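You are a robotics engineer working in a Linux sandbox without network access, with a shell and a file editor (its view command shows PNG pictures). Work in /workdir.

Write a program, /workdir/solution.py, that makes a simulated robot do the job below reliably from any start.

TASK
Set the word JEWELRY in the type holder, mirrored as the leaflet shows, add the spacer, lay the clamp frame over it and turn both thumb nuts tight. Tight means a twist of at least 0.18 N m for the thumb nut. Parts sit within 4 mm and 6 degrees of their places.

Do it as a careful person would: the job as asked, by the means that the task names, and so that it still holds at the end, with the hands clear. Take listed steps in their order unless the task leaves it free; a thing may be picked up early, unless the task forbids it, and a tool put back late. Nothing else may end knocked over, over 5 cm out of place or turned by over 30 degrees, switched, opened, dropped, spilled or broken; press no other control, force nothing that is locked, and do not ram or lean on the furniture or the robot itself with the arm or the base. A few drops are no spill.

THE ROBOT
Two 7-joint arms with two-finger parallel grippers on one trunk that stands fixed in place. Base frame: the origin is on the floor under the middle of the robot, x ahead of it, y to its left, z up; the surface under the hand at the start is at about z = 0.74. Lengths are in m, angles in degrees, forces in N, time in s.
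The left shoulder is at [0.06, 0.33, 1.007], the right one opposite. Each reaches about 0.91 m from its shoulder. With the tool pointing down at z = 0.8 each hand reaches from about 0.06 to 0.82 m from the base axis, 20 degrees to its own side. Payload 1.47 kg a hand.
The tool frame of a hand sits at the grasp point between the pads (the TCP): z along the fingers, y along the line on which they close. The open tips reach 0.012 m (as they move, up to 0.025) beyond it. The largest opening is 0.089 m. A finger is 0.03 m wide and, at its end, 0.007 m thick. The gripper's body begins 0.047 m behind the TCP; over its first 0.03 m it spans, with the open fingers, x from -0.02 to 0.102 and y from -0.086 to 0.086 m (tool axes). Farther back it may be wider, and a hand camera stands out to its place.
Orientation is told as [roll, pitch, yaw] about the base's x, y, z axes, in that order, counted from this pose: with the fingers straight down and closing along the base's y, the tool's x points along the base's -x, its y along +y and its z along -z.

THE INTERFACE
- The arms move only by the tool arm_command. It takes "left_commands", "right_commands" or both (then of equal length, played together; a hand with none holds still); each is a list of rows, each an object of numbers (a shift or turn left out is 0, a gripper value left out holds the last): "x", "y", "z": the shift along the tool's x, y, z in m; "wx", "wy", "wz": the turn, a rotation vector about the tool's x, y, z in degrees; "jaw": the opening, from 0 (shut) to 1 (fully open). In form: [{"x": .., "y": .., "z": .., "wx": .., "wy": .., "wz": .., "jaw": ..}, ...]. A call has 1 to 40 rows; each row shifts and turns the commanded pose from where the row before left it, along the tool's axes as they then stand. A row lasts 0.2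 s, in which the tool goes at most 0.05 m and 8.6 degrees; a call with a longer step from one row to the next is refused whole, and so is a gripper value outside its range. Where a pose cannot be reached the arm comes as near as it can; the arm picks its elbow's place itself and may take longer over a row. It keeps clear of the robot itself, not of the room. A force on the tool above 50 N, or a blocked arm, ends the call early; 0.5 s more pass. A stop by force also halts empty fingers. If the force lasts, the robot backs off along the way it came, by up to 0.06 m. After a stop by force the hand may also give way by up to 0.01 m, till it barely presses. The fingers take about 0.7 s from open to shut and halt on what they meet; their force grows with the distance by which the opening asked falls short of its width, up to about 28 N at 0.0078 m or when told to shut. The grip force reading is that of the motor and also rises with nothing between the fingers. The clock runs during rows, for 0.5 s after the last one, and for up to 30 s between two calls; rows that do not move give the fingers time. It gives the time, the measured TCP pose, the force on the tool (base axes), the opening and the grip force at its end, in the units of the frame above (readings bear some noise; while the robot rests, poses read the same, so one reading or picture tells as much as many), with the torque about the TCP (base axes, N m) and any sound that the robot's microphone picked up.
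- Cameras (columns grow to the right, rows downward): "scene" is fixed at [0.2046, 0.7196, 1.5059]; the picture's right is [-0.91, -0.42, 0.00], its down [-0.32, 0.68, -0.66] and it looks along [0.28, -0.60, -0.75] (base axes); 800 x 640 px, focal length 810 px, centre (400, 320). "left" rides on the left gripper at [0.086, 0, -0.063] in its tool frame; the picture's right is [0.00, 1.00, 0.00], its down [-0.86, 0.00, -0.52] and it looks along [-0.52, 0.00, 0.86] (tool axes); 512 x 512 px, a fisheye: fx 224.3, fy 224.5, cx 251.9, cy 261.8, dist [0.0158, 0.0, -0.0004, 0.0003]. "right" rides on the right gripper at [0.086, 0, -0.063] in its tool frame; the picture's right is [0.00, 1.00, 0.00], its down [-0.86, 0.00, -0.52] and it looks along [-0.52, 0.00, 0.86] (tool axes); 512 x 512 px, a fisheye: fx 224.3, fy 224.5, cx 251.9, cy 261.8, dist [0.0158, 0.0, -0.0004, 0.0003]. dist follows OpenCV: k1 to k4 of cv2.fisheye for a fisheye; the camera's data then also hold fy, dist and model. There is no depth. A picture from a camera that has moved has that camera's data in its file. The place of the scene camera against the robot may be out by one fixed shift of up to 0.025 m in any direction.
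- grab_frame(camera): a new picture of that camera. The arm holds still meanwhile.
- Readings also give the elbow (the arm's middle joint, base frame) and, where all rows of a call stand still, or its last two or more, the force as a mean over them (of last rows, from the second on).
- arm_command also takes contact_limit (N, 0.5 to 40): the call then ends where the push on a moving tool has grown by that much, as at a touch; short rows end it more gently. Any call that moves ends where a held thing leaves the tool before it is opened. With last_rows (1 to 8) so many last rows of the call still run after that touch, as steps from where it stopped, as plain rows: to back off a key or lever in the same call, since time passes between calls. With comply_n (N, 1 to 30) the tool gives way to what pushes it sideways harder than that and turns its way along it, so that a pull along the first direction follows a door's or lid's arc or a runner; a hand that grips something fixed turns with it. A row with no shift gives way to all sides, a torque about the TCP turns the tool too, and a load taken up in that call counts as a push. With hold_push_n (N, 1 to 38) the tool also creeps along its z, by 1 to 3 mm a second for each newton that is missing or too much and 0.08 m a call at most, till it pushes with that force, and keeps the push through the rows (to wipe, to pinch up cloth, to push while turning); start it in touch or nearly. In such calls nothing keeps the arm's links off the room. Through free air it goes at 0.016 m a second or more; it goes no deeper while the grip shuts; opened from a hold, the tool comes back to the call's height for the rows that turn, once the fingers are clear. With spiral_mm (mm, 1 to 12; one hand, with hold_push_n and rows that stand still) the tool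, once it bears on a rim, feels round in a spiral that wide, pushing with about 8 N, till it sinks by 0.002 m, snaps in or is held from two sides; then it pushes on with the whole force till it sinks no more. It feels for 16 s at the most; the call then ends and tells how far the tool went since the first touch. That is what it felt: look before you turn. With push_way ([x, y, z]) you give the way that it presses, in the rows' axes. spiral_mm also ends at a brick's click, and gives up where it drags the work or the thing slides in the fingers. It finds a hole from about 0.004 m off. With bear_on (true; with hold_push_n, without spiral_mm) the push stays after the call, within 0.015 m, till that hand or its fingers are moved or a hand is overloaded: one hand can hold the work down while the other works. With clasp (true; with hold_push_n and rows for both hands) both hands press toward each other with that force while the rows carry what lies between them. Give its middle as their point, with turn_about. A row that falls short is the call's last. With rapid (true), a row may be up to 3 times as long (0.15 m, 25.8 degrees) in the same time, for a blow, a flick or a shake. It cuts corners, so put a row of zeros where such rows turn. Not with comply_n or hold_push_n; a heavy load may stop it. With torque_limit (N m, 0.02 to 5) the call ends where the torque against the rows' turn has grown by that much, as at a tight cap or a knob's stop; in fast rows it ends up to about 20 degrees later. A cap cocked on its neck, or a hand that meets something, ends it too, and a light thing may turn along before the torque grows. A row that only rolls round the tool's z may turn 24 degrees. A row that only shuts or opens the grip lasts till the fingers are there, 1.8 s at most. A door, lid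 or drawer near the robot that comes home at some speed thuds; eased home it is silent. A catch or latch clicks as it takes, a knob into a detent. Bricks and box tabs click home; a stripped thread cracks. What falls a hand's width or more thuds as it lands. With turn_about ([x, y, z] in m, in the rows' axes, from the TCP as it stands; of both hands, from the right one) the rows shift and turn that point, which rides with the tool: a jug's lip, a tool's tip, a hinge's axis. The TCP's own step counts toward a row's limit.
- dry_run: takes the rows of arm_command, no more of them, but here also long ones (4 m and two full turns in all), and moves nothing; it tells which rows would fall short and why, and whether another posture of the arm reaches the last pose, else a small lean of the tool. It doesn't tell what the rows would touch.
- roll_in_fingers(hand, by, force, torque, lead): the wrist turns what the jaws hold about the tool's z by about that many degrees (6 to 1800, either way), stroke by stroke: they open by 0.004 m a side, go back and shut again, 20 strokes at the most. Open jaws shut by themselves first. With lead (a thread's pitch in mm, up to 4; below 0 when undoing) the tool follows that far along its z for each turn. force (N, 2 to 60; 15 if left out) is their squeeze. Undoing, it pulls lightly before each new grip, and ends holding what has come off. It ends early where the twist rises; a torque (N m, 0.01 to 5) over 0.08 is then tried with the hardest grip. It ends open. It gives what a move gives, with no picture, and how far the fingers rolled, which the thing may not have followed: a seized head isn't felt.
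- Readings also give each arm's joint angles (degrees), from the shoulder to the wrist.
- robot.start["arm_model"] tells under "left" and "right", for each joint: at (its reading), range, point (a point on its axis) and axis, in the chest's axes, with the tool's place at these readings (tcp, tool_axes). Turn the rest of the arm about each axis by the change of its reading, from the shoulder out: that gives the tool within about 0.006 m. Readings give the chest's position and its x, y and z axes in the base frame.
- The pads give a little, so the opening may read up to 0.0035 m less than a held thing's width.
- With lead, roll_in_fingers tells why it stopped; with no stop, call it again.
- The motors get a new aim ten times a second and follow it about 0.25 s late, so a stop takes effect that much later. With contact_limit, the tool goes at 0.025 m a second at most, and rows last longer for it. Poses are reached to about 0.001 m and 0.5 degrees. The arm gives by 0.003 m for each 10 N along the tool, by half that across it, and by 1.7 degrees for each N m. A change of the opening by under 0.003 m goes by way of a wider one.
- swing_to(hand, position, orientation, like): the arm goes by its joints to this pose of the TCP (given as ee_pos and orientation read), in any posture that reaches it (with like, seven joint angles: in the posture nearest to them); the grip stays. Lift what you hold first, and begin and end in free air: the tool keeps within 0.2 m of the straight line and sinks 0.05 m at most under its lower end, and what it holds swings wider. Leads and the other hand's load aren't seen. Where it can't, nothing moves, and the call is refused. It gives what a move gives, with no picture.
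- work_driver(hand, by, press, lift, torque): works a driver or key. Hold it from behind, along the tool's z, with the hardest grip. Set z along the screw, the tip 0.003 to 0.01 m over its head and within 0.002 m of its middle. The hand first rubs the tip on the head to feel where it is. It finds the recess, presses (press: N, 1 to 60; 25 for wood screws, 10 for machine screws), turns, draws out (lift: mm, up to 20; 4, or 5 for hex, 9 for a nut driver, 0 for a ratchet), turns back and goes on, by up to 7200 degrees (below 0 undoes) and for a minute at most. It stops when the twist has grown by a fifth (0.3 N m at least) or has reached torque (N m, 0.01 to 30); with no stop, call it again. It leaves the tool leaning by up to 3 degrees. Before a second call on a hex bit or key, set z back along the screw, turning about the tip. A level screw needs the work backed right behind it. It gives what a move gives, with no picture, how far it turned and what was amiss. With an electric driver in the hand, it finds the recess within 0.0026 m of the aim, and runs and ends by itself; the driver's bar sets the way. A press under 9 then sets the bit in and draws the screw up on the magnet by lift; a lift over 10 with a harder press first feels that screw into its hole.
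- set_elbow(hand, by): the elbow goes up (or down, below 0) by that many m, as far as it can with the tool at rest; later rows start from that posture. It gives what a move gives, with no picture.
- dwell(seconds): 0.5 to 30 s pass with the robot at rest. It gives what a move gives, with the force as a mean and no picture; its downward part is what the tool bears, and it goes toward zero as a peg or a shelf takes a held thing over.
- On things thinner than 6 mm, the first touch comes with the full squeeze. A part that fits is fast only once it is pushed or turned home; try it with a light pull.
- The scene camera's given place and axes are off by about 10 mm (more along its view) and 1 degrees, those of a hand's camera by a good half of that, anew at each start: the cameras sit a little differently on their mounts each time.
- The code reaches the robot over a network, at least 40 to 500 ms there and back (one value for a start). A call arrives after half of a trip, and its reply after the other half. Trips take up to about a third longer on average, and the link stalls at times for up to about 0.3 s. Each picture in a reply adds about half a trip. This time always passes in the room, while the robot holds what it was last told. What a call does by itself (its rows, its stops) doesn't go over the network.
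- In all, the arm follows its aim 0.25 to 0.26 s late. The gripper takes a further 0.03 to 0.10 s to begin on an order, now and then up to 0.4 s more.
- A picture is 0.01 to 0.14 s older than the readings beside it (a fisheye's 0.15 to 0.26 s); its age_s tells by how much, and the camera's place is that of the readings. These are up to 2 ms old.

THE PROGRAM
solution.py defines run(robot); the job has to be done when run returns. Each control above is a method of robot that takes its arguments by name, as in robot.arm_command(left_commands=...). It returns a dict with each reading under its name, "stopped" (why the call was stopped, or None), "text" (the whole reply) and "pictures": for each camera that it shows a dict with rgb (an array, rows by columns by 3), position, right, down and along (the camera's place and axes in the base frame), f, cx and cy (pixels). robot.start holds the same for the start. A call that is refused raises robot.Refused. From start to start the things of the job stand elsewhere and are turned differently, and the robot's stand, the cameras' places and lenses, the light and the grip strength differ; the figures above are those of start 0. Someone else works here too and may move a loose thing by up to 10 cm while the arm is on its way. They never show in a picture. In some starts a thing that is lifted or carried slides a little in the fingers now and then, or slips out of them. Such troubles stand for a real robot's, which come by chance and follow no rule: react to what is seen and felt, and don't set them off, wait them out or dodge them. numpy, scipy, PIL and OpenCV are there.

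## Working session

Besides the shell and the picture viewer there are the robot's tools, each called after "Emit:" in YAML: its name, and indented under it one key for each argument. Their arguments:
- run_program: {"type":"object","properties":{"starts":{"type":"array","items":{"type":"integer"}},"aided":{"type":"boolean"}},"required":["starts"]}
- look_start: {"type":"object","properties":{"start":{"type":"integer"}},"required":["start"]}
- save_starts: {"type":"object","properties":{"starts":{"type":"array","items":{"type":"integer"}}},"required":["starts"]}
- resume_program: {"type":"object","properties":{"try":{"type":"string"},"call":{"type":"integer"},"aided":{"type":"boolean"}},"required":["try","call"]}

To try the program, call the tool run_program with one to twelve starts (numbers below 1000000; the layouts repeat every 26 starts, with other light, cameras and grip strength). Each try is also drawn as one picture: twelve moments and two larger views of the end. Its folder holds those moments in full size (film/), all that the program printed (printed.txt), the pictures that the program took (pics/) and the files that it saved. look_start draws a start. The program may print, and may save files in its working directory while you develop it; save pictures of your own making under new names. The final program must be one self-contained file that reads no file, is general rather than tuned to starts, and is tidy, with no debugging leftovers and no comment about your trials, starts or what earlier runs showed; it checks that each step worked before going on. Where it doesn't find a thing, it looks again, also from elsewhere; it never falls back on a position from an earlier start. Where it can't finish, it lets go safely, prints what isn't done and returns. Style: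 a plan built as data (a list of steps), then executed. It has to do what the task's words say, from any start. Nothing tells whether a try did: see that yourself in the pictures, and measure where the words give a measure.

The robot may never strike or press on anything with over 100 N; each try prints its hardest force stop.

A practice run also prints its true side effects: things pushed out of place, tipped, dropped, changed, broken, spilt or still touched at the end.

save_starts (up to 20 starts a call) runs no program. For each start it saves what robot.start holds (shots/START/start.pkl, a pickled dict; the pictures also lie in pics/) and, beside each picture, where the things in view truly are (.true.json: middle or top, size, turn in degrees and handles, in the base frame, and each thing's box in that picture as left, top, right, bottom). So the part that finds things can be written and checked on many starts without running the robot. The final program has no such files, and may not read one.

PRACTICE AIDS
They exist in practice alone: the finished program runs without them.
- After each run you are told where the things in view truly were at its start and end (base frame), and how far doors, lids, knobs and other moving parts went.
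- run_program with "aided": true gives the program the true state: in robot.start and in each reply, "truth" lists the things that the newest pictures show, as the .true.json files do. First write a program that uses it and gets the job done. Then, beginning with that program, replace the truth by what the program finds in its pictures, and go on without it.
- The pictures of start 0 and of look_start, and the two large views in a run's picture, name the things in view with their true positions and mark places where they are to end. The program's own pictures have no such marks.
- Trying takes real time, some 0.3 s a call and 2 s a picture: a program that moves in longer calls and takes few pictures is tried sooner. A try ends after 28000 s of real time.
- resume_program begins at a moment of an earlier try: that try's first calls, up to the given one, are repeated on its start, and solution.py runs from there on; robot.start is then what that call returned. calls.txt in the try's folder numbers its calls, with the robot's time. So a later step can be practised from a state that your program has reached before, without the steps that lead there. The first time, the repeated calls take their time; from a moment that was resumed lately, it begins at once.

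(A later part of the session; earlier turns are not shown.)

View /tmp/a.png

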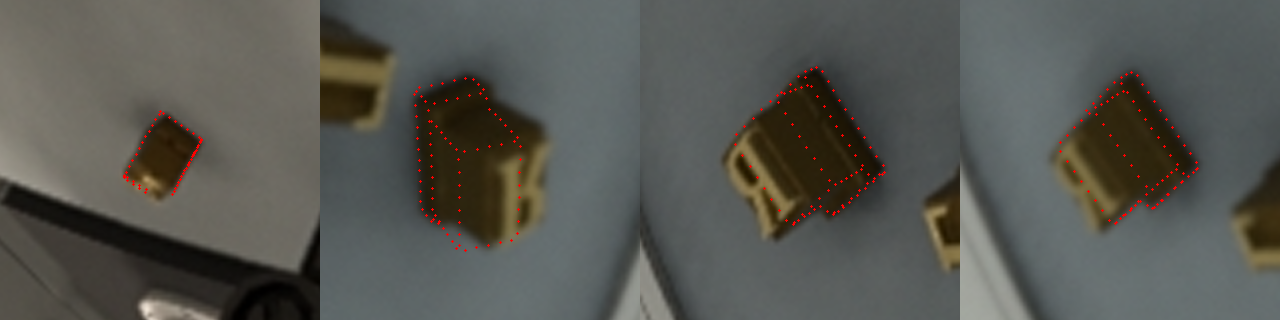

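```bash
cd /workdir; cut -c1-200 runs/008_start7/log.txt | sed -n 1,44p | sed 's/np.float64//g; s/  */ /g' | awk '{print substr($0,1,170)}'; cat dev/base.py | sed -n 1,80p
```

```text
survey left 7.7 [ 0.4 -1.3 0.7 1.4 -3.2 -1.6] [ 1.8 -2.6 -5.5 131.5 -0.4 50.9 -159.6]
survey left 10.2 [ 0.4 0.5 1. 2.3 -1. 5.3] [ 1. 37.1 -2.7 75.7 1.7 67.2 -160.6]
survey left 13.0 [ 1.7 0.2 1.3 0.1 -3.5 3. ] [ 15.9 47.5 5.5 58.5 -4.3 74.1 -158. ]
survey left 15.5 [ 1.3 0.1 -0.4 -0.6 -5.2 1.7] [ 18.2 7. 9.1 120.3 -1.5 52.5 -158.9]
calib left 17.6 [ 2.1 0.7 0. 4.4 -4.5 3.5] [ 21.6 26.3 6.8 105.6 -4.5 48.3 -139.1]
calib left 21.3 [ 1.4 0.1 0.3 -1.7 -3.5 3.5] [ 33.4 22.2 -7. 112.9 3.7 45. -65.6]
calib left 25.2 [ 1.7 0.4 0. -1.7 -3.5 -0. ] [ 51.8 13.3 -20.5 126. 6.9 41.5 26.6]
calib left 29.2 [ 1.9 0.5 -0.3 1.7 -5.2 -0. ] [ 62.5 27.6 -32.2 108.9 18.9 48.7 110.6]
('letter e type', [0.439, 0.017, 0.752], -43.0, 0) left 31.9 [ 1.6 0.3 -0.7 3.9 -6. 3.5] [ 83.9 18.2 -41.3 121.6 16.2 45.6 169.8]
('letter e type', [0.439, 0.017, 0.752], -43.0, 0) left 34.0 [ 1.3 -0.1 -0.2 1.4 -3.7 1.7] [ 77.7 22.5 -39.4 122.2 21. 41.9 161.8]
('letter j type', [0.613, 0.036, 0.752], -159.0, 0) left 44.0 [ 2.1 -0. 2. -0.4 -3.9 1.7] [ 20.4 31.9 6.1 94.1 -4. 54. -131. ]
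('letter j type', [0.613, 0.036, 0.752], -159.0, 0) left 46.2 [ 1.6 0.8 1.8 -1.4 -6.1 3.5] [ 23. 40. 6.3 86.4 -5.1 53.6 -127.9]
('letter r type', [0.682, 0.094, 0.752], -125.0, 0) left 49.6 [ 1.3 0.5 2.8 2.3 -5.9 -1.8] [ 19.9 37.3 0. 84.9 -0.2 57.4 -105.1]
('letter r type', [0.682, 0.094, 0.752], -125.0, 0) left 51.7 [ 2.4 0.1 2. 1.4 -1. 0. ] [ 20.5 48.9 0.4 70.7 -0.4 60.5 -104.1]
('letter y type', [0.633, 0.098, 0.752], 101.0, 0) left 55.5 [ 1.7 0. 2.1 -0.7 -5.5 -1.7] [ 31.7 29.8 -8.9 97.7 5.5 52.6 -58.5]
('letter y type', [0.633, 0.098, 0.752], 101.0, 0) left 57.7 [ 2.2 0. 1.9 2. -1.4 -3.5] [ 28.5 39. -8.3 88.3 6.3 53.2 -60.9]
('letter l type', [0.614, 0.147, 0.752], -160.0, 0) left 63.8 [ 1.3 -0.1 2.3 1.8 -4.9 5.2] [ 11.7 25. 3.8 104.8 -2.3 50. -143.1]
('letter l type', [0.614, 0.147, 0.752], -160.0, 0) left 65.9 [ 1.8 0.8 2.7 2.2 -1. 5.2] [ 14.3 32.2 4.5 99.1 -3.3 48.8 -139.4]
('spacer', [0.702, 0.176, 0.75], 143.0, 0) left 76.2 [ 1.6 0.1 2.2 4.9 0.7 -3.5] [ 47.3 52.5 -47.8 75.5 38.9 68.7 139.9]
('spacer', [0.702, 0.176, 0.75], 143.0, 0) left 78.3 [ 2.3 0.4 2. 3.1 -4.5 -1.7] [ 41.2 57.3 -45.6 71.3 40.5 67. 137. ]
('letter f type', [0.489, 0.272, 0.76], -90.0, 0) left 86.7 [ 1.8 0.6 1.4 -1.7 0. -1.7] [ 35.7 -4.1 -27.4 142.1 -2.7 41.6 -79.7]
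('letter f type', [0.489, 0.272, 0.76], -90.0, 0) left 88.8 [ 3. 0.4 2.1 1.7 -5.2 -1.7] [ 34.8 8.1 -27.1 135.3 5.8 37.4 -86.8]
('letter w type', [0.678, 0.279, 0.753], -157.0, 0) left 93.1 [ 2.7 -0. 2.2 2.7 -6.4 -3.5] [ 16.3 34.2 -18.4 92. 12.3 55.5 -163.3]
('letter w type', [0.678, 0.279, 0.753], -157.0, 0) left 95.2 [ 3. -0.3 1.7 1.4 -3.2 -3.5] [ 17.4 40.2 -16.4 87.4 12.8 54. -160. ]
('letter p type', [0.611, 0.319, 0.76], -91.0, 0) left 99.6 [ 1.7 -0.1 2. 5.2 -3.6 -0. ] [ 33.7 19.3 -34.4 116.3 14.1 48.3 -99.7]
('letter p type', [0.611, 0.319, 0.76], -91.0, 0) left 101.8 [ 2.3 1. 1. -1.8 -3.5 -1.7] [ 28.2 29.7 -30.3 107.2 19.7 48.1 -103.2]
('letter e type', [0.523, 0.417, 0.747], -112.0, 90) left 105.0 [ 2.9 -0.2 1. 5.2 -5.9 -1.8] [ 24.5 7.2 -37.9 133.6 6.4 40.6 -130.1]
('letter e type', [0.523, 0.417, 0.747], -112.0, 90) left 107.1 [ 2.5 -0.4 0.3 4.9 -2. -3.5] [ 22.3 17.9 -33.1 127.1 15.2 38.5 -133.6]
survey right 113.9 [ 1.1 0.3 -0.8 -1.4 -3.2 -5.4] [ 1.2 -2.3 -5.1 131.4 -0.4 50.7 -159.3]
survey right 116.4 [ 1.1 0.1 0. 0.6 1.6 -5.3] [ 0.6 37.4 -2.2 75.4 1.5 67.4 -160.5]
survey right 119.1 [ 2.2 -0.5 0.2 -3.5 -1.7 -3. ] [ 15.7 47.7 5.9 58.2 -4.7 74.3 -157.8]
survey right 121.6 [ 2. -0.4 -1.9 -3.3 -2.2 -3.4] [ 18.1 7.4 9.2 120. -1.8 52.7 -158.6]
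calib right 124.0 [ 2.3 -0.6 -1.1 -0.9 -5.2 3.5] [ 30.3 35.9 7. 90.4 -5.4 53.9 -131. ]
calib right 127.5 [ 1.7 -0.4 -0.4 0. 1.7 -1.7] [ 42.4 31.2 -8.1 98.8 5.5 50.4 -57.9]
calib right 131.4 [ 2. -0.4 -0.7 -0. -3.5 -1.7] [ 62.8 24.1 -23.9 111.7 12.9 46.7 32.1]
calib right 135.3 [ 1.2 -0.7 -0.9 -5.2 -1.7 1.7] [ 70.3 40.8 -37. 91.1 27.4 57.6 114.8]
('thumb nut', [0.646, -0.071, 0.747], 30.0, 0) right 138.4 [ 2.3 -0.3 -0.2 -3.7 -4.1 -0. ] [ 58.1 50.3 -45.7 79.1 36.8 65.8 158. ]
('thumb nut', [0.646, -0.071, 0.747], 30.0, 0) right 140.5 [ 0.9 -0.6 0.2 -4.3 -6.5 1.7] [ 53.9 52.9 -44.1 79.7 38.3 62.5 153.6]
('thumb nut', [0.708, -0.075, 0.747], -7.0, 0) right 143.9 [-3.5 3.1 0.1 -2.4 -6.8 54.1] [ 53.3 87. -98.9 61.7 91.5 98.8 175.5]
('thumb nut', [0.708, -0.075, 0.747], -7.0, 0) right 145.7 [ -9.2 -34.2 30.6 1.3 -5.4 64.6] [ 53.4 86.9 -98.5 61.5 91.5 98.7 175.1]
('clamp frame', [0.603, -0.221, 0.756], 5.0, 0) right 148.9 [ -1.9 -40.1 14.9 1.9 -1.5 66.3] [ 70.7 84.6 -100.3 101. 82.7 99. 139.9]
('clamp frame', [0.603, -0.221, 0.756], 5.0, 0) right 151.1 [ 0.5 -40. 15.9 1.9 -1.5 66.3] [ 67.3 85.6 -96.7 102.5 84.3 95.6 135.5]
import time, pickle
import numpy as np
from scipy.spatial.transform import Rotation as Rot
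R0 = np.diag([-1.0, 1.0, -1.0])
def rpy(r, p, y): return Rot.from_euler('xyz', [r, p, y], degrees=True).as_matrix() @ R0
SH = {'left': np.array([0.06, 0.33, 1.007]), 'right': np.array([0.06, -0.33, 1.007])}
def stretch(h, p, R):
    v = np.array(p) - 0.2468 * R[:, 2] - SH[h]
    a = v @ R[:, 2]
    return np.hypot(a, np.linalg.norm(v - a * R[:, 2]) - 0.076)
def az(h, p): return np.degrees(np.arctan2(p[1] - SH[h][1], p[0] - SH[h][0]))
def split(R):
    z = -R[:, 2]; ax = np.cross([0, 0, 1], z); s = np.linalg.norm(ax)
    lean = ax / s * np.arctan2(s, z[2]) if s > 1e-9 else np.zeros(3)
    Y = Rot.from_rotvec(-lean).as_matrix() @ R @ R0
    return lean, np.degrees(np.arctan2(Y[1, 0], Y[0, 0]))
def join(lean, yaw): return Rot.from_rotvec(lean).as_matrix() @ rpy(0, 0, yaw)
def outward(h, p, deg):
    a = np.radians(az(h, p)); return np.radians(deg) * np.array([np.sin(a), -np.cos(a), 0])
def leaned(h, p, yaw, lim=0.62):
    for d in range(0, 40, 2):
        R = join(outward(h, p, d), yaw)
        if stretch(h, p, R) < lim: return R
class Arm:
    def __init__(s, robot):
        s.r = robot; s.last = robot.start; s.log = []; s.cmd = {h: s.pose(h) for h in SH}
    def pose(s, h):
        return np.array(s.last[h + '_ee_pos']), rpy(*s.last[h + '_orientation'])
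    def snap(s, h, tag='', cam=None):
        r = s.r.grab_frame(camera=cam or h)
        s.log.append(dict(tag=tag, hand=h, pic=r['pictures'][cam or h], cmd=s.cmd[h], last={k: v for k, v in s.last.items() if k != 'pictures'}, truth=r.get('truth')))
        return r
    def save(s, name): pickle.dump(s.log, open(name, 'wb'))
    def go(a, h, p, R=None, jaw=None, tail=0, step=0.045, **kw):
        p0, Ra = a.cmd[h]; p = np.array(p, float)
        if R is None: R = Ra
        l0, y0 = split(Ra); l1, y1 = split(R)
        sg = 1 if h == 'left' else -1
        j7 = a.last[h + '_joint angles'][6]
        y1 = y0 + (y1 - y0 + 180) % 360 - 180
        est = j7 + sg * ((y1 - y0) - (az(h, p) - az(h, p0)))
        if abs(est) > 205: y1 -= sg * 360 * np.sign(est)
        n = max(1, int(np.ceil(max(np.linalg.norm(p - p0) / step, (abs(y1 - y0) + np.degrees(np.linalg.norm(l1 - l0))) / 8.3))))
        rows = []; Rk = Ra
        for k in range(1, n + 1):
            Rn = join(l0 + (l1 - l0) * k / n, y0 + (y1 - y0) * k / n)
            d = Rk.T @ (p - p0) / n; w = np.degrees(Rot.from_matrix(Rk.T @ Rn).as_rotvec())
            row = dict(zip(('x', 'y', 'z', 'wx', 'wy', 'wz'), map(float, [*d, *w])))
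            if jaw is not None: row['jaw'] = jaw
            rows.append(row); Rk = Rn
        rows += [{'x': 0.0}] * tail
        for i in range(0, len(rows), 40):
            a.last = a.r.arm_command(**{h + '_commands': rows[i:i + 40]}, **kw)
        q, Rq = a.pose(h)
        a.cmd[h] = (p, R)
        if a.last['stopped']:
            u = (p - p0) / max(np.linalg.norm(p - p0), 1e-9)
            a.cmd[h] = (p0 + u * (u @ (q - p0)), R) if 'line' in a.last['stopped'] else (q, Rq)
        print('go', h, n, np.round(q, 4), 'err', np.round((q - p) * 1000, 1), np.round(np.degrees(Rot.from_matrix(Rq @ R.T).as_rotvec()), 1), (a.last['stopped'] or '')[:60], 'st %.3f' % stretch(h, p, R), 'F', a.last[h+'_contact_force'], 'w', a.last[h+'_width'], 'J', np.round(a.last[h+'_joint angles']).astype(int), a.last['time'])
    def fine(a, h, p, R=None, tol=0.0005):
        if R is None: R = a.cmd[h][1]
        for i in range(4):
            q, Rq = a.pose(h)
            if np.linalg.norm(q - p) < tol and Rot.from_matrix(Rq @ R.T).magnitude() < 0.005: break
            g = 0.8 if i == 0 else 0.5
            c, Rc = a.cmd[h]
            a.go(h, c + g * (p - q), Rot.from_rotvec(g * Rot.from_matrix(R @ Rq.T).as_rotvec()).as_matrix() @ Rc, tail=1)
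        a.cmd[h] = (np.array(p), R)
    def swing(a, h, p, R):
        sg = 1 if h == 'left' else -1
        yaw = split(R)[1]; z = az(h, p)
        j7 = (sg * (yaw - z)) % 360 - 180
        o = Rot.from_matrix(R @ R0).as_euler('xyz', degrees=True)
        a.last = a.r.swing_to(hand=h, position=[float(v) for v in p], orientation=[float(v) for v in o], like=[float(-sg * z), 15, 0, 100, 0, 70, float(j7)])
        a.cmd[h] = (np.array(p), R); print('swing', h, a.last['time'], a.last[h + '_ee_pos'], a.last[h + '_joint angles'])
```

```bash
cd /workdir; ls runs; for r in runs/005* runs/007*; do echo == $r; ls $r; done; sed 's/  */ /g' runs/007_start0/printed.txt | cut -c1-330 | tail -75
```

```text
003_start6
004_start0
005_start0
006_start18
006_start6
006_start7
007_start0
008_start0
008_start10
008_start17
008_start18
008_start20
008_start3
008_start6
008_start7
== runs/005_start0
calls.txt
film
film.png
pics
printed.txt
solution.py
== runs/007_start0
calls.txt
film
film.png
log.txt
pics
printed.txt
solution.py
views.pkl
```

```bash
cd /workdir; sed -n '/^def run/,$p' runs/007_start0/solution.py; sed 's/  */ /g; s/J \[[^]]*\]//; s/st 0\.[0-9]*//' runs/007_start0/log.txt | cut -c1-420 | tail -62
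```

```text
def run(robot):
    sys.stdout = open('log.txt', 'w', buffering=1)
    a = Arm(robot)
    T = {t['name']: t for t in robot.start['truth']}
    Z = np.array([0, 0, 1.0])
    a.swing('right', [0.5, -0.35, 1.0], rpy(0, 0, -90))
    a.swing('left', [0.55, 0.25, 0.95], rpy(0, 0, 90))
    h = 'left'
    print(robot.dry_run(left_commands=[{'y': -0.3}, {'z': 0.05}]))
    print(robot.dry_run(left_commands=[{'y': -0.01}, {'wz': 300}]))
    hc = np.array([0.534, 0.1, 0.74])
    # heights
    for dy, dx in ((0, 0), (0.083, 0)):
        p = hc + [dx, dy, 0.062]
        a.go(h, p, rpy(0, 0, 90 if dy == 0 else 0), jaw=0.0, tail=3); a.snap(h, 'closed')
        a.go(h, p - 0.04 * Z, contact_limit=3); a.last = robot.dwell(seconds=0.5); print('touch', a.last[h + '_ee_pos'], a.last[h + '_contact_force'])
        a.go(h, p + 0.01 * Z)
    def pick(t, yaw, off, tip, jaw):
        c = np.array(t['centre']); c[2] = t['foot_top_z'][0]
        R = rpy(0, 0, yaw)
        p = c - off * R[:, 0] + Z * (tip + 0.025)
        a.go(h, a.cmd[h][0] * [1, 1, 0] + Z * 0.85); a.go(h, p * [1, 1, 0] + Z * 0.85, R, jaw=jaw)
        a.go(h, p + 0.025 * Z, tail=2); a.fine(h, p + 0.025 * Z); a.snap(h, 'pre')
        a.go(h, p, contact_limit=5)
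        a.go(h, p, jaw=0.0, tail=3); print(a.last[h + '_grasp_force'], a.last[h + '_wrist_torque']); a.snap(h, 'grip')
        a.go(h, p + 0.06 * Z, tail=2); a.snap(h, 'held')
    x = 0.064
    for name, w, off in (('letter j type', 0.012, 0.0), ('letter e type', 0.015, 0.0095)):
        t = [t for t in robot.start['truth'] if t['name'] == name][0]
        pick(t, t['yaw'] + 180, off, 0.010, 0.4)
        R = rpy(0, 0, 90)
        p = hc + [0, -(x - w / 2 - 0.003), 0] - off * R[:, 0] + Z * (0.022 + 0.035)
        x -= w
        a.go(h, p + 0.04 * Z, R); a.go(h, p + 0.005 * Z, tail=2); a.fine(h, p + 0.005 * Z); a.snap(h, 'over')
        for k in range(3): a.go(h, a.cmd[h][0] - 0.002 * Z)
        a.go(h, a.cmd[h][0] - 0.015 * Z, contact_limit=3); a.last = robot.dwell(seconds=0.5); print('touch', a.last[h + '_ee_pos'], a.last[h + '_contact_force'], a.last[h + '_wrist_torque'])
        a.go(h, a.cmd[h][0] + 0.0007 * Z)
        a.go(h, a.cmd[h][0] + [0, -0.008, 0], step=0.001, contact_limit=4); a.last = robot.dwell(seconds=0.5); print('side', a.last[h + '_ee_pos'], a.last[h + '_contact_force'], a.last[h + '_wrist_torque'])
        a.snap(h, 'in')
        a.go(h, a.cmd[h][0], jaw=0.35, tail=2); a.go(h, a.cmd[h][0] + 0.04 * Z, tail=2); r = a.snap(h, 'after')
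        print([t for t in r['truth'] if t['name'] == name])
    a.go(h, [0.5, 0.4, 0.95])
    h = 'right'
    t = T['clamp frame']
    c = np.array(t['centre']); R = rpy(0, 0, t['yaw']); p = c + Z * (0.0235 - 0.0025)
    a.go(h, p + 0.08 * Z, R, jaw=0.7); a.go(h, p + 0.02 * Z, tail=2); a.fine(h, p + 0.02 * Z); a.snap(h, 'pre'); a.go(h, p, contact_limit=5)
    a.go(h, p, jaw=0, tail=3); a.go(h, p + 0.08 * Z, tail=2); a.snap(h, 'held')
    R = rpy(0, 0, -90); p = hc + Z * (0.024 + 0.021)
    a.go(h, p + 0.08 * Z, R); a.go(h, p + 0.024 * Z, tail=2); a.fine(h, p + 0.024 * Z); a.snap(h, 'over')
    a.go(h, p - 0.005 * Z, contact_limit=5); a.last = robot.dwell(seconds=0.5); print('touch', a.last[h + '_ee_pos'], a.last[h + '_contact_force'], a.last[h + '_wrist_torque']); a.snap(h, 'in')
    a.go(h, a.cmd[h][0], jaw=0.62, tail=2); a.go(h, a.cmd[h][0] + 0.04 * Z, tail=2); r = a.snap(h, 'after')
    print([t for t in r['truth'] if t['name'] == 'clamp frame'])
    t = [t for t in robot.start['truth'] if t['name'] == 'thumb nut'][1]
    pick(t, -90, 0, 0.007, 0.45)
    p = hc + [0, -0.099, 0] + Z * (0.038 + 0.032)
    a.go(h, p + 0.03 * Z, R); a.go(h, p + 0.005 * Z, tail=2); a.fine(h, p + 0.005 * Z); a.snap(h, 'over')
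    a.go(h, p - 0.012 * Z, contact_limit=3); a.last = robot.dwell(seconds=0.5); print('touch', a.last[h + '_ee_pos'], a.last[h + '_contact_force'], a.last[h + '_wrist_torque'])
    a.last = robot.arm_command(right_commands=[{'x': 0.0}] * 3, hold_push_n=5, spiral_mm=3); print(a.last['text']); a.snap(h, 'in')
    for k in range(4):
        a.last = robot.roll_in_fingers(hand=h, by=1800, lead=1.0, torque=0.25); print(a.last['text'])
        r = a.snap(h, 'rolled'); print([t for t in r['truth'] if t['name'] == 'thumb nut'])
        if a.last['stopped']: break
    a.cmd[h] = a.pose(h)
    a.go(h, a.cmd[h][0] + 0.05 * Z, tail=2); a.snap(h, 'end')
    a.save('views.pkl')
right_contact_force: [0.2, 0.3, -0.7]
right_mean force: [0.01, 0.01, 0.13]
right_wrist_torque: [0.03, 0.03, 0.03]
right_width: 0.0404
right_grasp_force: 0.0
right_joint angles: [59.8, 34.4, -28.3, 102.3, 20.9, 47.2, 172.8]
right_elbow: [0.1811, -0.1684, 1.2225]
chest position: [-0.0001, 0.0001, 1.007]
chest axes: [[1.0, 0.0, 0.0], [0.0, 1.0, 0.0], [0.0, 0.0, 1.0]]
fingers rolled: 1140.0
strokes: 7
[{'name': 'thumb nut', 'centre': [0.639, 0.114, 0.747], 'size': [0.027, 0.027, 0.014], 'yaw': -150.0, 'tilt': 0, 'foot_top_z': [0.74, 0.754]}, {'name': 'thumb nut', 'centre': [0.534, 0.001, 0.78], 'size': [0.027, 0.027, 0.014], 'yaw': -136.0, 'tilt': 0, 'foot_top_z': [0.773, 0.787]}]
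time: 277.6
left_ee_pos: [0.4988, 0.4009, 0.9477]
left_orientation: [0.1, 0.0, 90.3]
left_contact_force: [0.4, 0.4, -0.3]
left_mean force: [-0.12, -0.1, -0.11]
left_wrist_torque: [-0.01, 0.02, 0.0]
left_width: 0.0312
left_grasp_force: 0.1
left_joint angles: [-4.8, -3.5, -4.4, 124.1, -0.3, 59.4, -98.7]
left_elbow: [0.0961, 0.3374, 1.3035]
right_ee_pos: [0.5332, 0.0007, 0.803]
right_orientation: [-0.2, -1.4, 28.3]
right_contact_force: [1.2, -0.6, 0.7]
right_mean force: [-0.08, -0.27, -0.14]
right_wrist_torque: [0.0, -0.02, -0.03]
right_width: 0.0396
right_grasp_force: 0.2
right_joint angles: [56.5, 33.6, -24.5, 102.7, 18.0, 46.2, 175.1]
right_elbow: [0.1897, -0.1733, 1.2232]
chest position: [-0.0001, 0.0001, 1.007]
chest axes: [[1.0, 0.0, 0.0], [0.0, 1.0, 0.0], [0.0, 0.0, 1.0]]
fingers rolled: 900.0
strokes: 6
[{'name': 'thumb nut', 'centre': [0.639, 0.114, 0.747], 'size': [0.027, 0.027, 0.014], 'yaw': -150.0, 'tilt': 0, 'foot_top_z': [0.74, 0.754]}, {'name': 'thumb nut', 'centre': [0.534, 0.001, 0.777], 'size': [0.027, 0.027, 0.014], 'yaw': 44.0, 'tilt': 0, 'foot_top_z': [0.77, 0.784]}]
time: 300.8
left_ee_pos: [0.4987, 0.4009, 0.9477]
left_orientation: [0.1, 0.0, 90.3]
left_contact_force: [0.0, 0.9, 0.0]
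left_mean force: [0.08, -0.05, -0.07]
left_wrist_torque: [-0.03, -0.02, 0.02]
left_width: 0.0312
left_grasp_force: 0.1
left_joint angles: [-4.8, -3.5, -4.4, 124.1, -0.3, 59.4, -98.7]
left_elbow: [0.0961, 0.3374, 1.3035]
right_ee_pos: [0.5338, 0.0002, 0.802]
right_orientation: [-1.1, 0.1, 130.6]
right_contact_force: [0.4, -0.2, -0.7]
right_mean force: [0.04, 0.2, -0.06]
right_wrist_torque: [-0.01, 0.01, 0.01]
right_width: 0.0399
right_grasp_force: 0.1
right_joint angles: [39.0, 31.4, -4.7, 102.9, 3.5, 44.8, 82.0]
right_elbow: [0.2182, -0.2124, 1.2305]
chest position: [-0.0001, 0.0001, 1.007]
chest axes: [[1.0, 0.0, 0.0], [0.0, 1.0, 0.0], [0.0, 0.0, 1.0]]
fingers rolled: 111.0
strokes: 3
stopped: the twist at the wrist rose to the torque asked for
[{'name': 'thumb nut', 'centre': [0.639, 0.114, 0.747], 'size': [0.027, 0.027, 0.014], 'yaw': -150.0, 'tilt': 0, 'foot_top_z': [0.74, 0.754]}, {'name': 'thumb nut', 'centre': [0.534, 0.001, 0.777], 'size': [0.027, 0.027, 0.014], 'yaw': -84.0, 'tilt': 0, 'foot_top_z': [0.77, 0.784]}]
go right 2 [5.343e-01 2.000e-04 8.504e-01] err [ 0.5 0. -1.6] [0. 0. 0.]  F [-0.2, -0.5, 0.3] w 0.0399  302.4
```

```bash
cd /workdir; sed 's/  */ /g; s/J \[[^]]*\]//; s/st 0\.[0-9]*//' runs/007_start0/log.txt | grep -v -E '^(left_|chest|right_(joint|elbow|wrist|grasp))' | cut -c1-260 | grep -n -E "touch|side|spiral|felt|sank|stopped|left the|clamp|force on|fall short|right_ee|sound|first" | cut -c1-330 | head -40; grep -n "go right" runs/007_start0/log.txt | sed 's/  */ /g; s/J \[[^]]*\]//; s/st 0\.[0-9]*//' | cut -c1-200 | sed -n 1,12p
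```

```text
3:{'stopped': None, 'text': 'left hand would fall short: row 1, 2 (row 1: the arm is stretched; short by 0.099 m and 0.0 degrees; no clear posture reaches the last pose from here)', 'left hand would fall short': 'row 1, 2 (row 1: the arm is stretched; short by 0
4:{'stopped': None, 'text': 'left hand would fall short: row 2 (row 2: joint 7 at its end (1 is at the shoulder); short by 0.0 m and 158.0 degrees; another posture of the arm reaches the last pose)', 'left hand would fall short': 'row 2 (row 2: joint 7 at its en
6:go left 1 [0.5334 0.1005 0.7786] err [-0.6 0.5 16.6] [-0.1 0.1 -0. ] stopped in row 1 (left hand): the force on the tool changed  F [0.4, 0.4, 0.9] w 0.0  9.5
7:touch [0.5336, 0.1005, 0.7795] [-0.5, 0.3, 0.2]
10:go left 1 [0.5349 0.1832 0.7862] err [ 0.9 0.2 24.2] [-0.1 0. -0.2] stopped in row 1 (left hand): the force on the tool changed  F [-0.5, -0.6, 0.9] w 0.0  16.7
11:touch [0.5347, 0.1833, 0.7862] [1.0, -2.4, -1.3]
33:go left 1 [0.5337 0.0449 0.7935] err [-0.3 -0.1 12.5] [-0.2 -0.1 -0.1] stopped in row 1 (left hand): the force on the tool changed  F [0.6, -0.4, -0.3] w 0.0205  45.0
34:touch [0.5336, 0.0449, 0.7935] [-1.0, -1.1, -0.1] [0.03, 0.0, 0.02]
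36:go left 8 [0.5344 0.0441 0.7937] err [ 0.4 7.1 -0.5] [ 0.2 -0. 0. ] stopped in row 5 (left hand): the force on the tool changed  F [0.3, 0.5, 0.4] w 0.0205  48.5
37:side [0.5344, 0.0441, 0.7937] [-0.3, 0.9, 0.6] [0.03, -0.02, 0.0]
61:go left 1 [0.5342 0.0671 0.7883] err [ 0.2 -0.9 7.3] [-0.1 0.2 -0. ] stopped in row 1 (left hand): the force on the tool changed  F [-0.1, -0.3, -1.2] w 0.0211  80.4
62:touch [0.5344, 0.0671, 0.7883] [-0.4, -0.5, 1.7] [0.0, 0.0, -0.03]
64:go left 8 [0.5342 0.0653 0.7882] err [ 0.2 5.3 -0.8] [0.1 0.3 0.2] stopped in row 7 (left hand): the force on the tool changed  F [0.8, 0.9, -0.3] w 0.0211  84.4
65:side [0.5342, 0.0653, 0.7882] [-1.3, -0.1, 0.1] [0.01, 0.0, 0.03]
78:go right 2 [ 0.6131 -0.1484 0.856 ] err [ 0.1 -1.4 -1. ] [-0.5 0.1 0.1] stopped in row 4 (right hand): the held thing left the tool;  F [0.5, -0.4, -0.2] w 0.0001  105.6
86:touch [0.5336, 0.1004, 0.7807] [-0.2, 0.2, -0.9] [-0.02, 0.03, 0.0]
89:[{'name': 'clamp frame', 'centre': [0.615, -0.151, 0.756], 'size': [0.228, 0.044, 0.008], 'yaw': 13.0, 'tilt': 0, 'foot_top_z': [0.752, 0.76]}]
105:go right 1 [0.5336 0.0013 0.8084] err [-0.4 0.3 10.4] [0. 0. 0.] stopped in row 1 (right hand): the force on the tool changed  F [-0.1, 0.3, 0.4] w 0.0268  142.4
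106:touch [0.5336, 0.0013, 0.8084] [0.4, -0.2, 0.8] [-0.02, 0.0, -0.03]
108:right_ee_pos: [0.5337, 0.0008, 0.8077]
114:the right tool went since the first touch: [-0.0002, -0.0004, -0.0007]
115:stopped in row 3 (right hand): it sank and bears again, or is held from two sides; the commanded pose is now the measured one
117:right_ee_pos: [0.5333, 0.0011, 0.8051]
126:right_ee_pos: [0.5332, 0.0007, 0.803]
135:right_ee_pos: [0.5338, 0.0002, 0.802]
142:stopped: the twist at the wrist rose to the torque asked for
70:go right 13 [ 0.6148 -0.1489 0.8574] err [ 1.8 -1.9 0.4] [0.1 0. 0.1]  F [-0.9, 0.6, -0.4] w 0.062  94.7
71:go right 2 [ 0.6137 -0.1475 0.7986] err [ 0.7 -0.5 1.6] [0.1 0. 0. ]  F [0.1, 0.1, -0.6] w 0.062  96.1
72:go right 1 [ 0.6126 -0.1467 0.7967] err [ 0.2 -0.1 1. ] [ 0.2 0. -0. ]  F [0.0, 0.2, 0.3] w 0.062  97.2
73:go right 1 [ 0.6126 -0.1469 0.7966] err [-0. -0.2 0.7] [ 0.2 0.1 -0. ]  F [-0.1, 0.0, 0.1] w 0.062  98.2
74:go right 1 [ 0.614 -0.1476 0.7966] err [ 1.2 -0.8 0.5] [ 0.3 0.1 -0. ]  F [-0.1, -0.1, 0.2] w 0.062  99.2
75:go right 1 [ 0.6133 -0.1478 0.7956] err [ 1. -1.3 -0.7] [-0.1 -0.1 -0. ]  F [1.0, -0.1, -0.3] w 0.062  100.3
76:go right 1 [ 0.6116 -0.1488 0.7755] err [-1.4 -1.8 -1.5] [-0.4 -0.2 -0. ]  F [0.2, 0.1, -0.3] w 0.062  101.9
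77:go right 1 [ 0.6117 -0.1487 0.7759] err [-1.3 -1.7 -1.1] [-0.4 -0.2 -0. ]  F [0.9, 0.0, 0.1] w 0.0439  103.6
78:go right 2 [ 0.6131 -0.1484 0.856 ] err [ 0.1 -1.4 -1. ] [-0.5 0.1 0.1] stopped in row 4 (right hand): the held thing left the tool;  F [0.5, -0.4, -0.2] w 0.0001  105.6
79:go right 13 [0.5341 0.0984 0.8651] err [ 0.1 -1.6 0.1] [ 0. 0.2 -0.1]  F [0.2, 0.1, -0.5] w 0.0001  109.2
80:go right 2 [0.5328 0.099 0.8097] err [-1.2 -1. 0.7] [-0. 0.1 -0. ]  F [0.5, -0.4, -0.2] w 0.0001  110.6
81:go right 1 [0.5334 0.1005 0.8089] err [-1.6 -0.3 0.5] [-0. 0.1 -0. ]  F [0.1, -0.3, 0.3] w 0.0001  111.6
```

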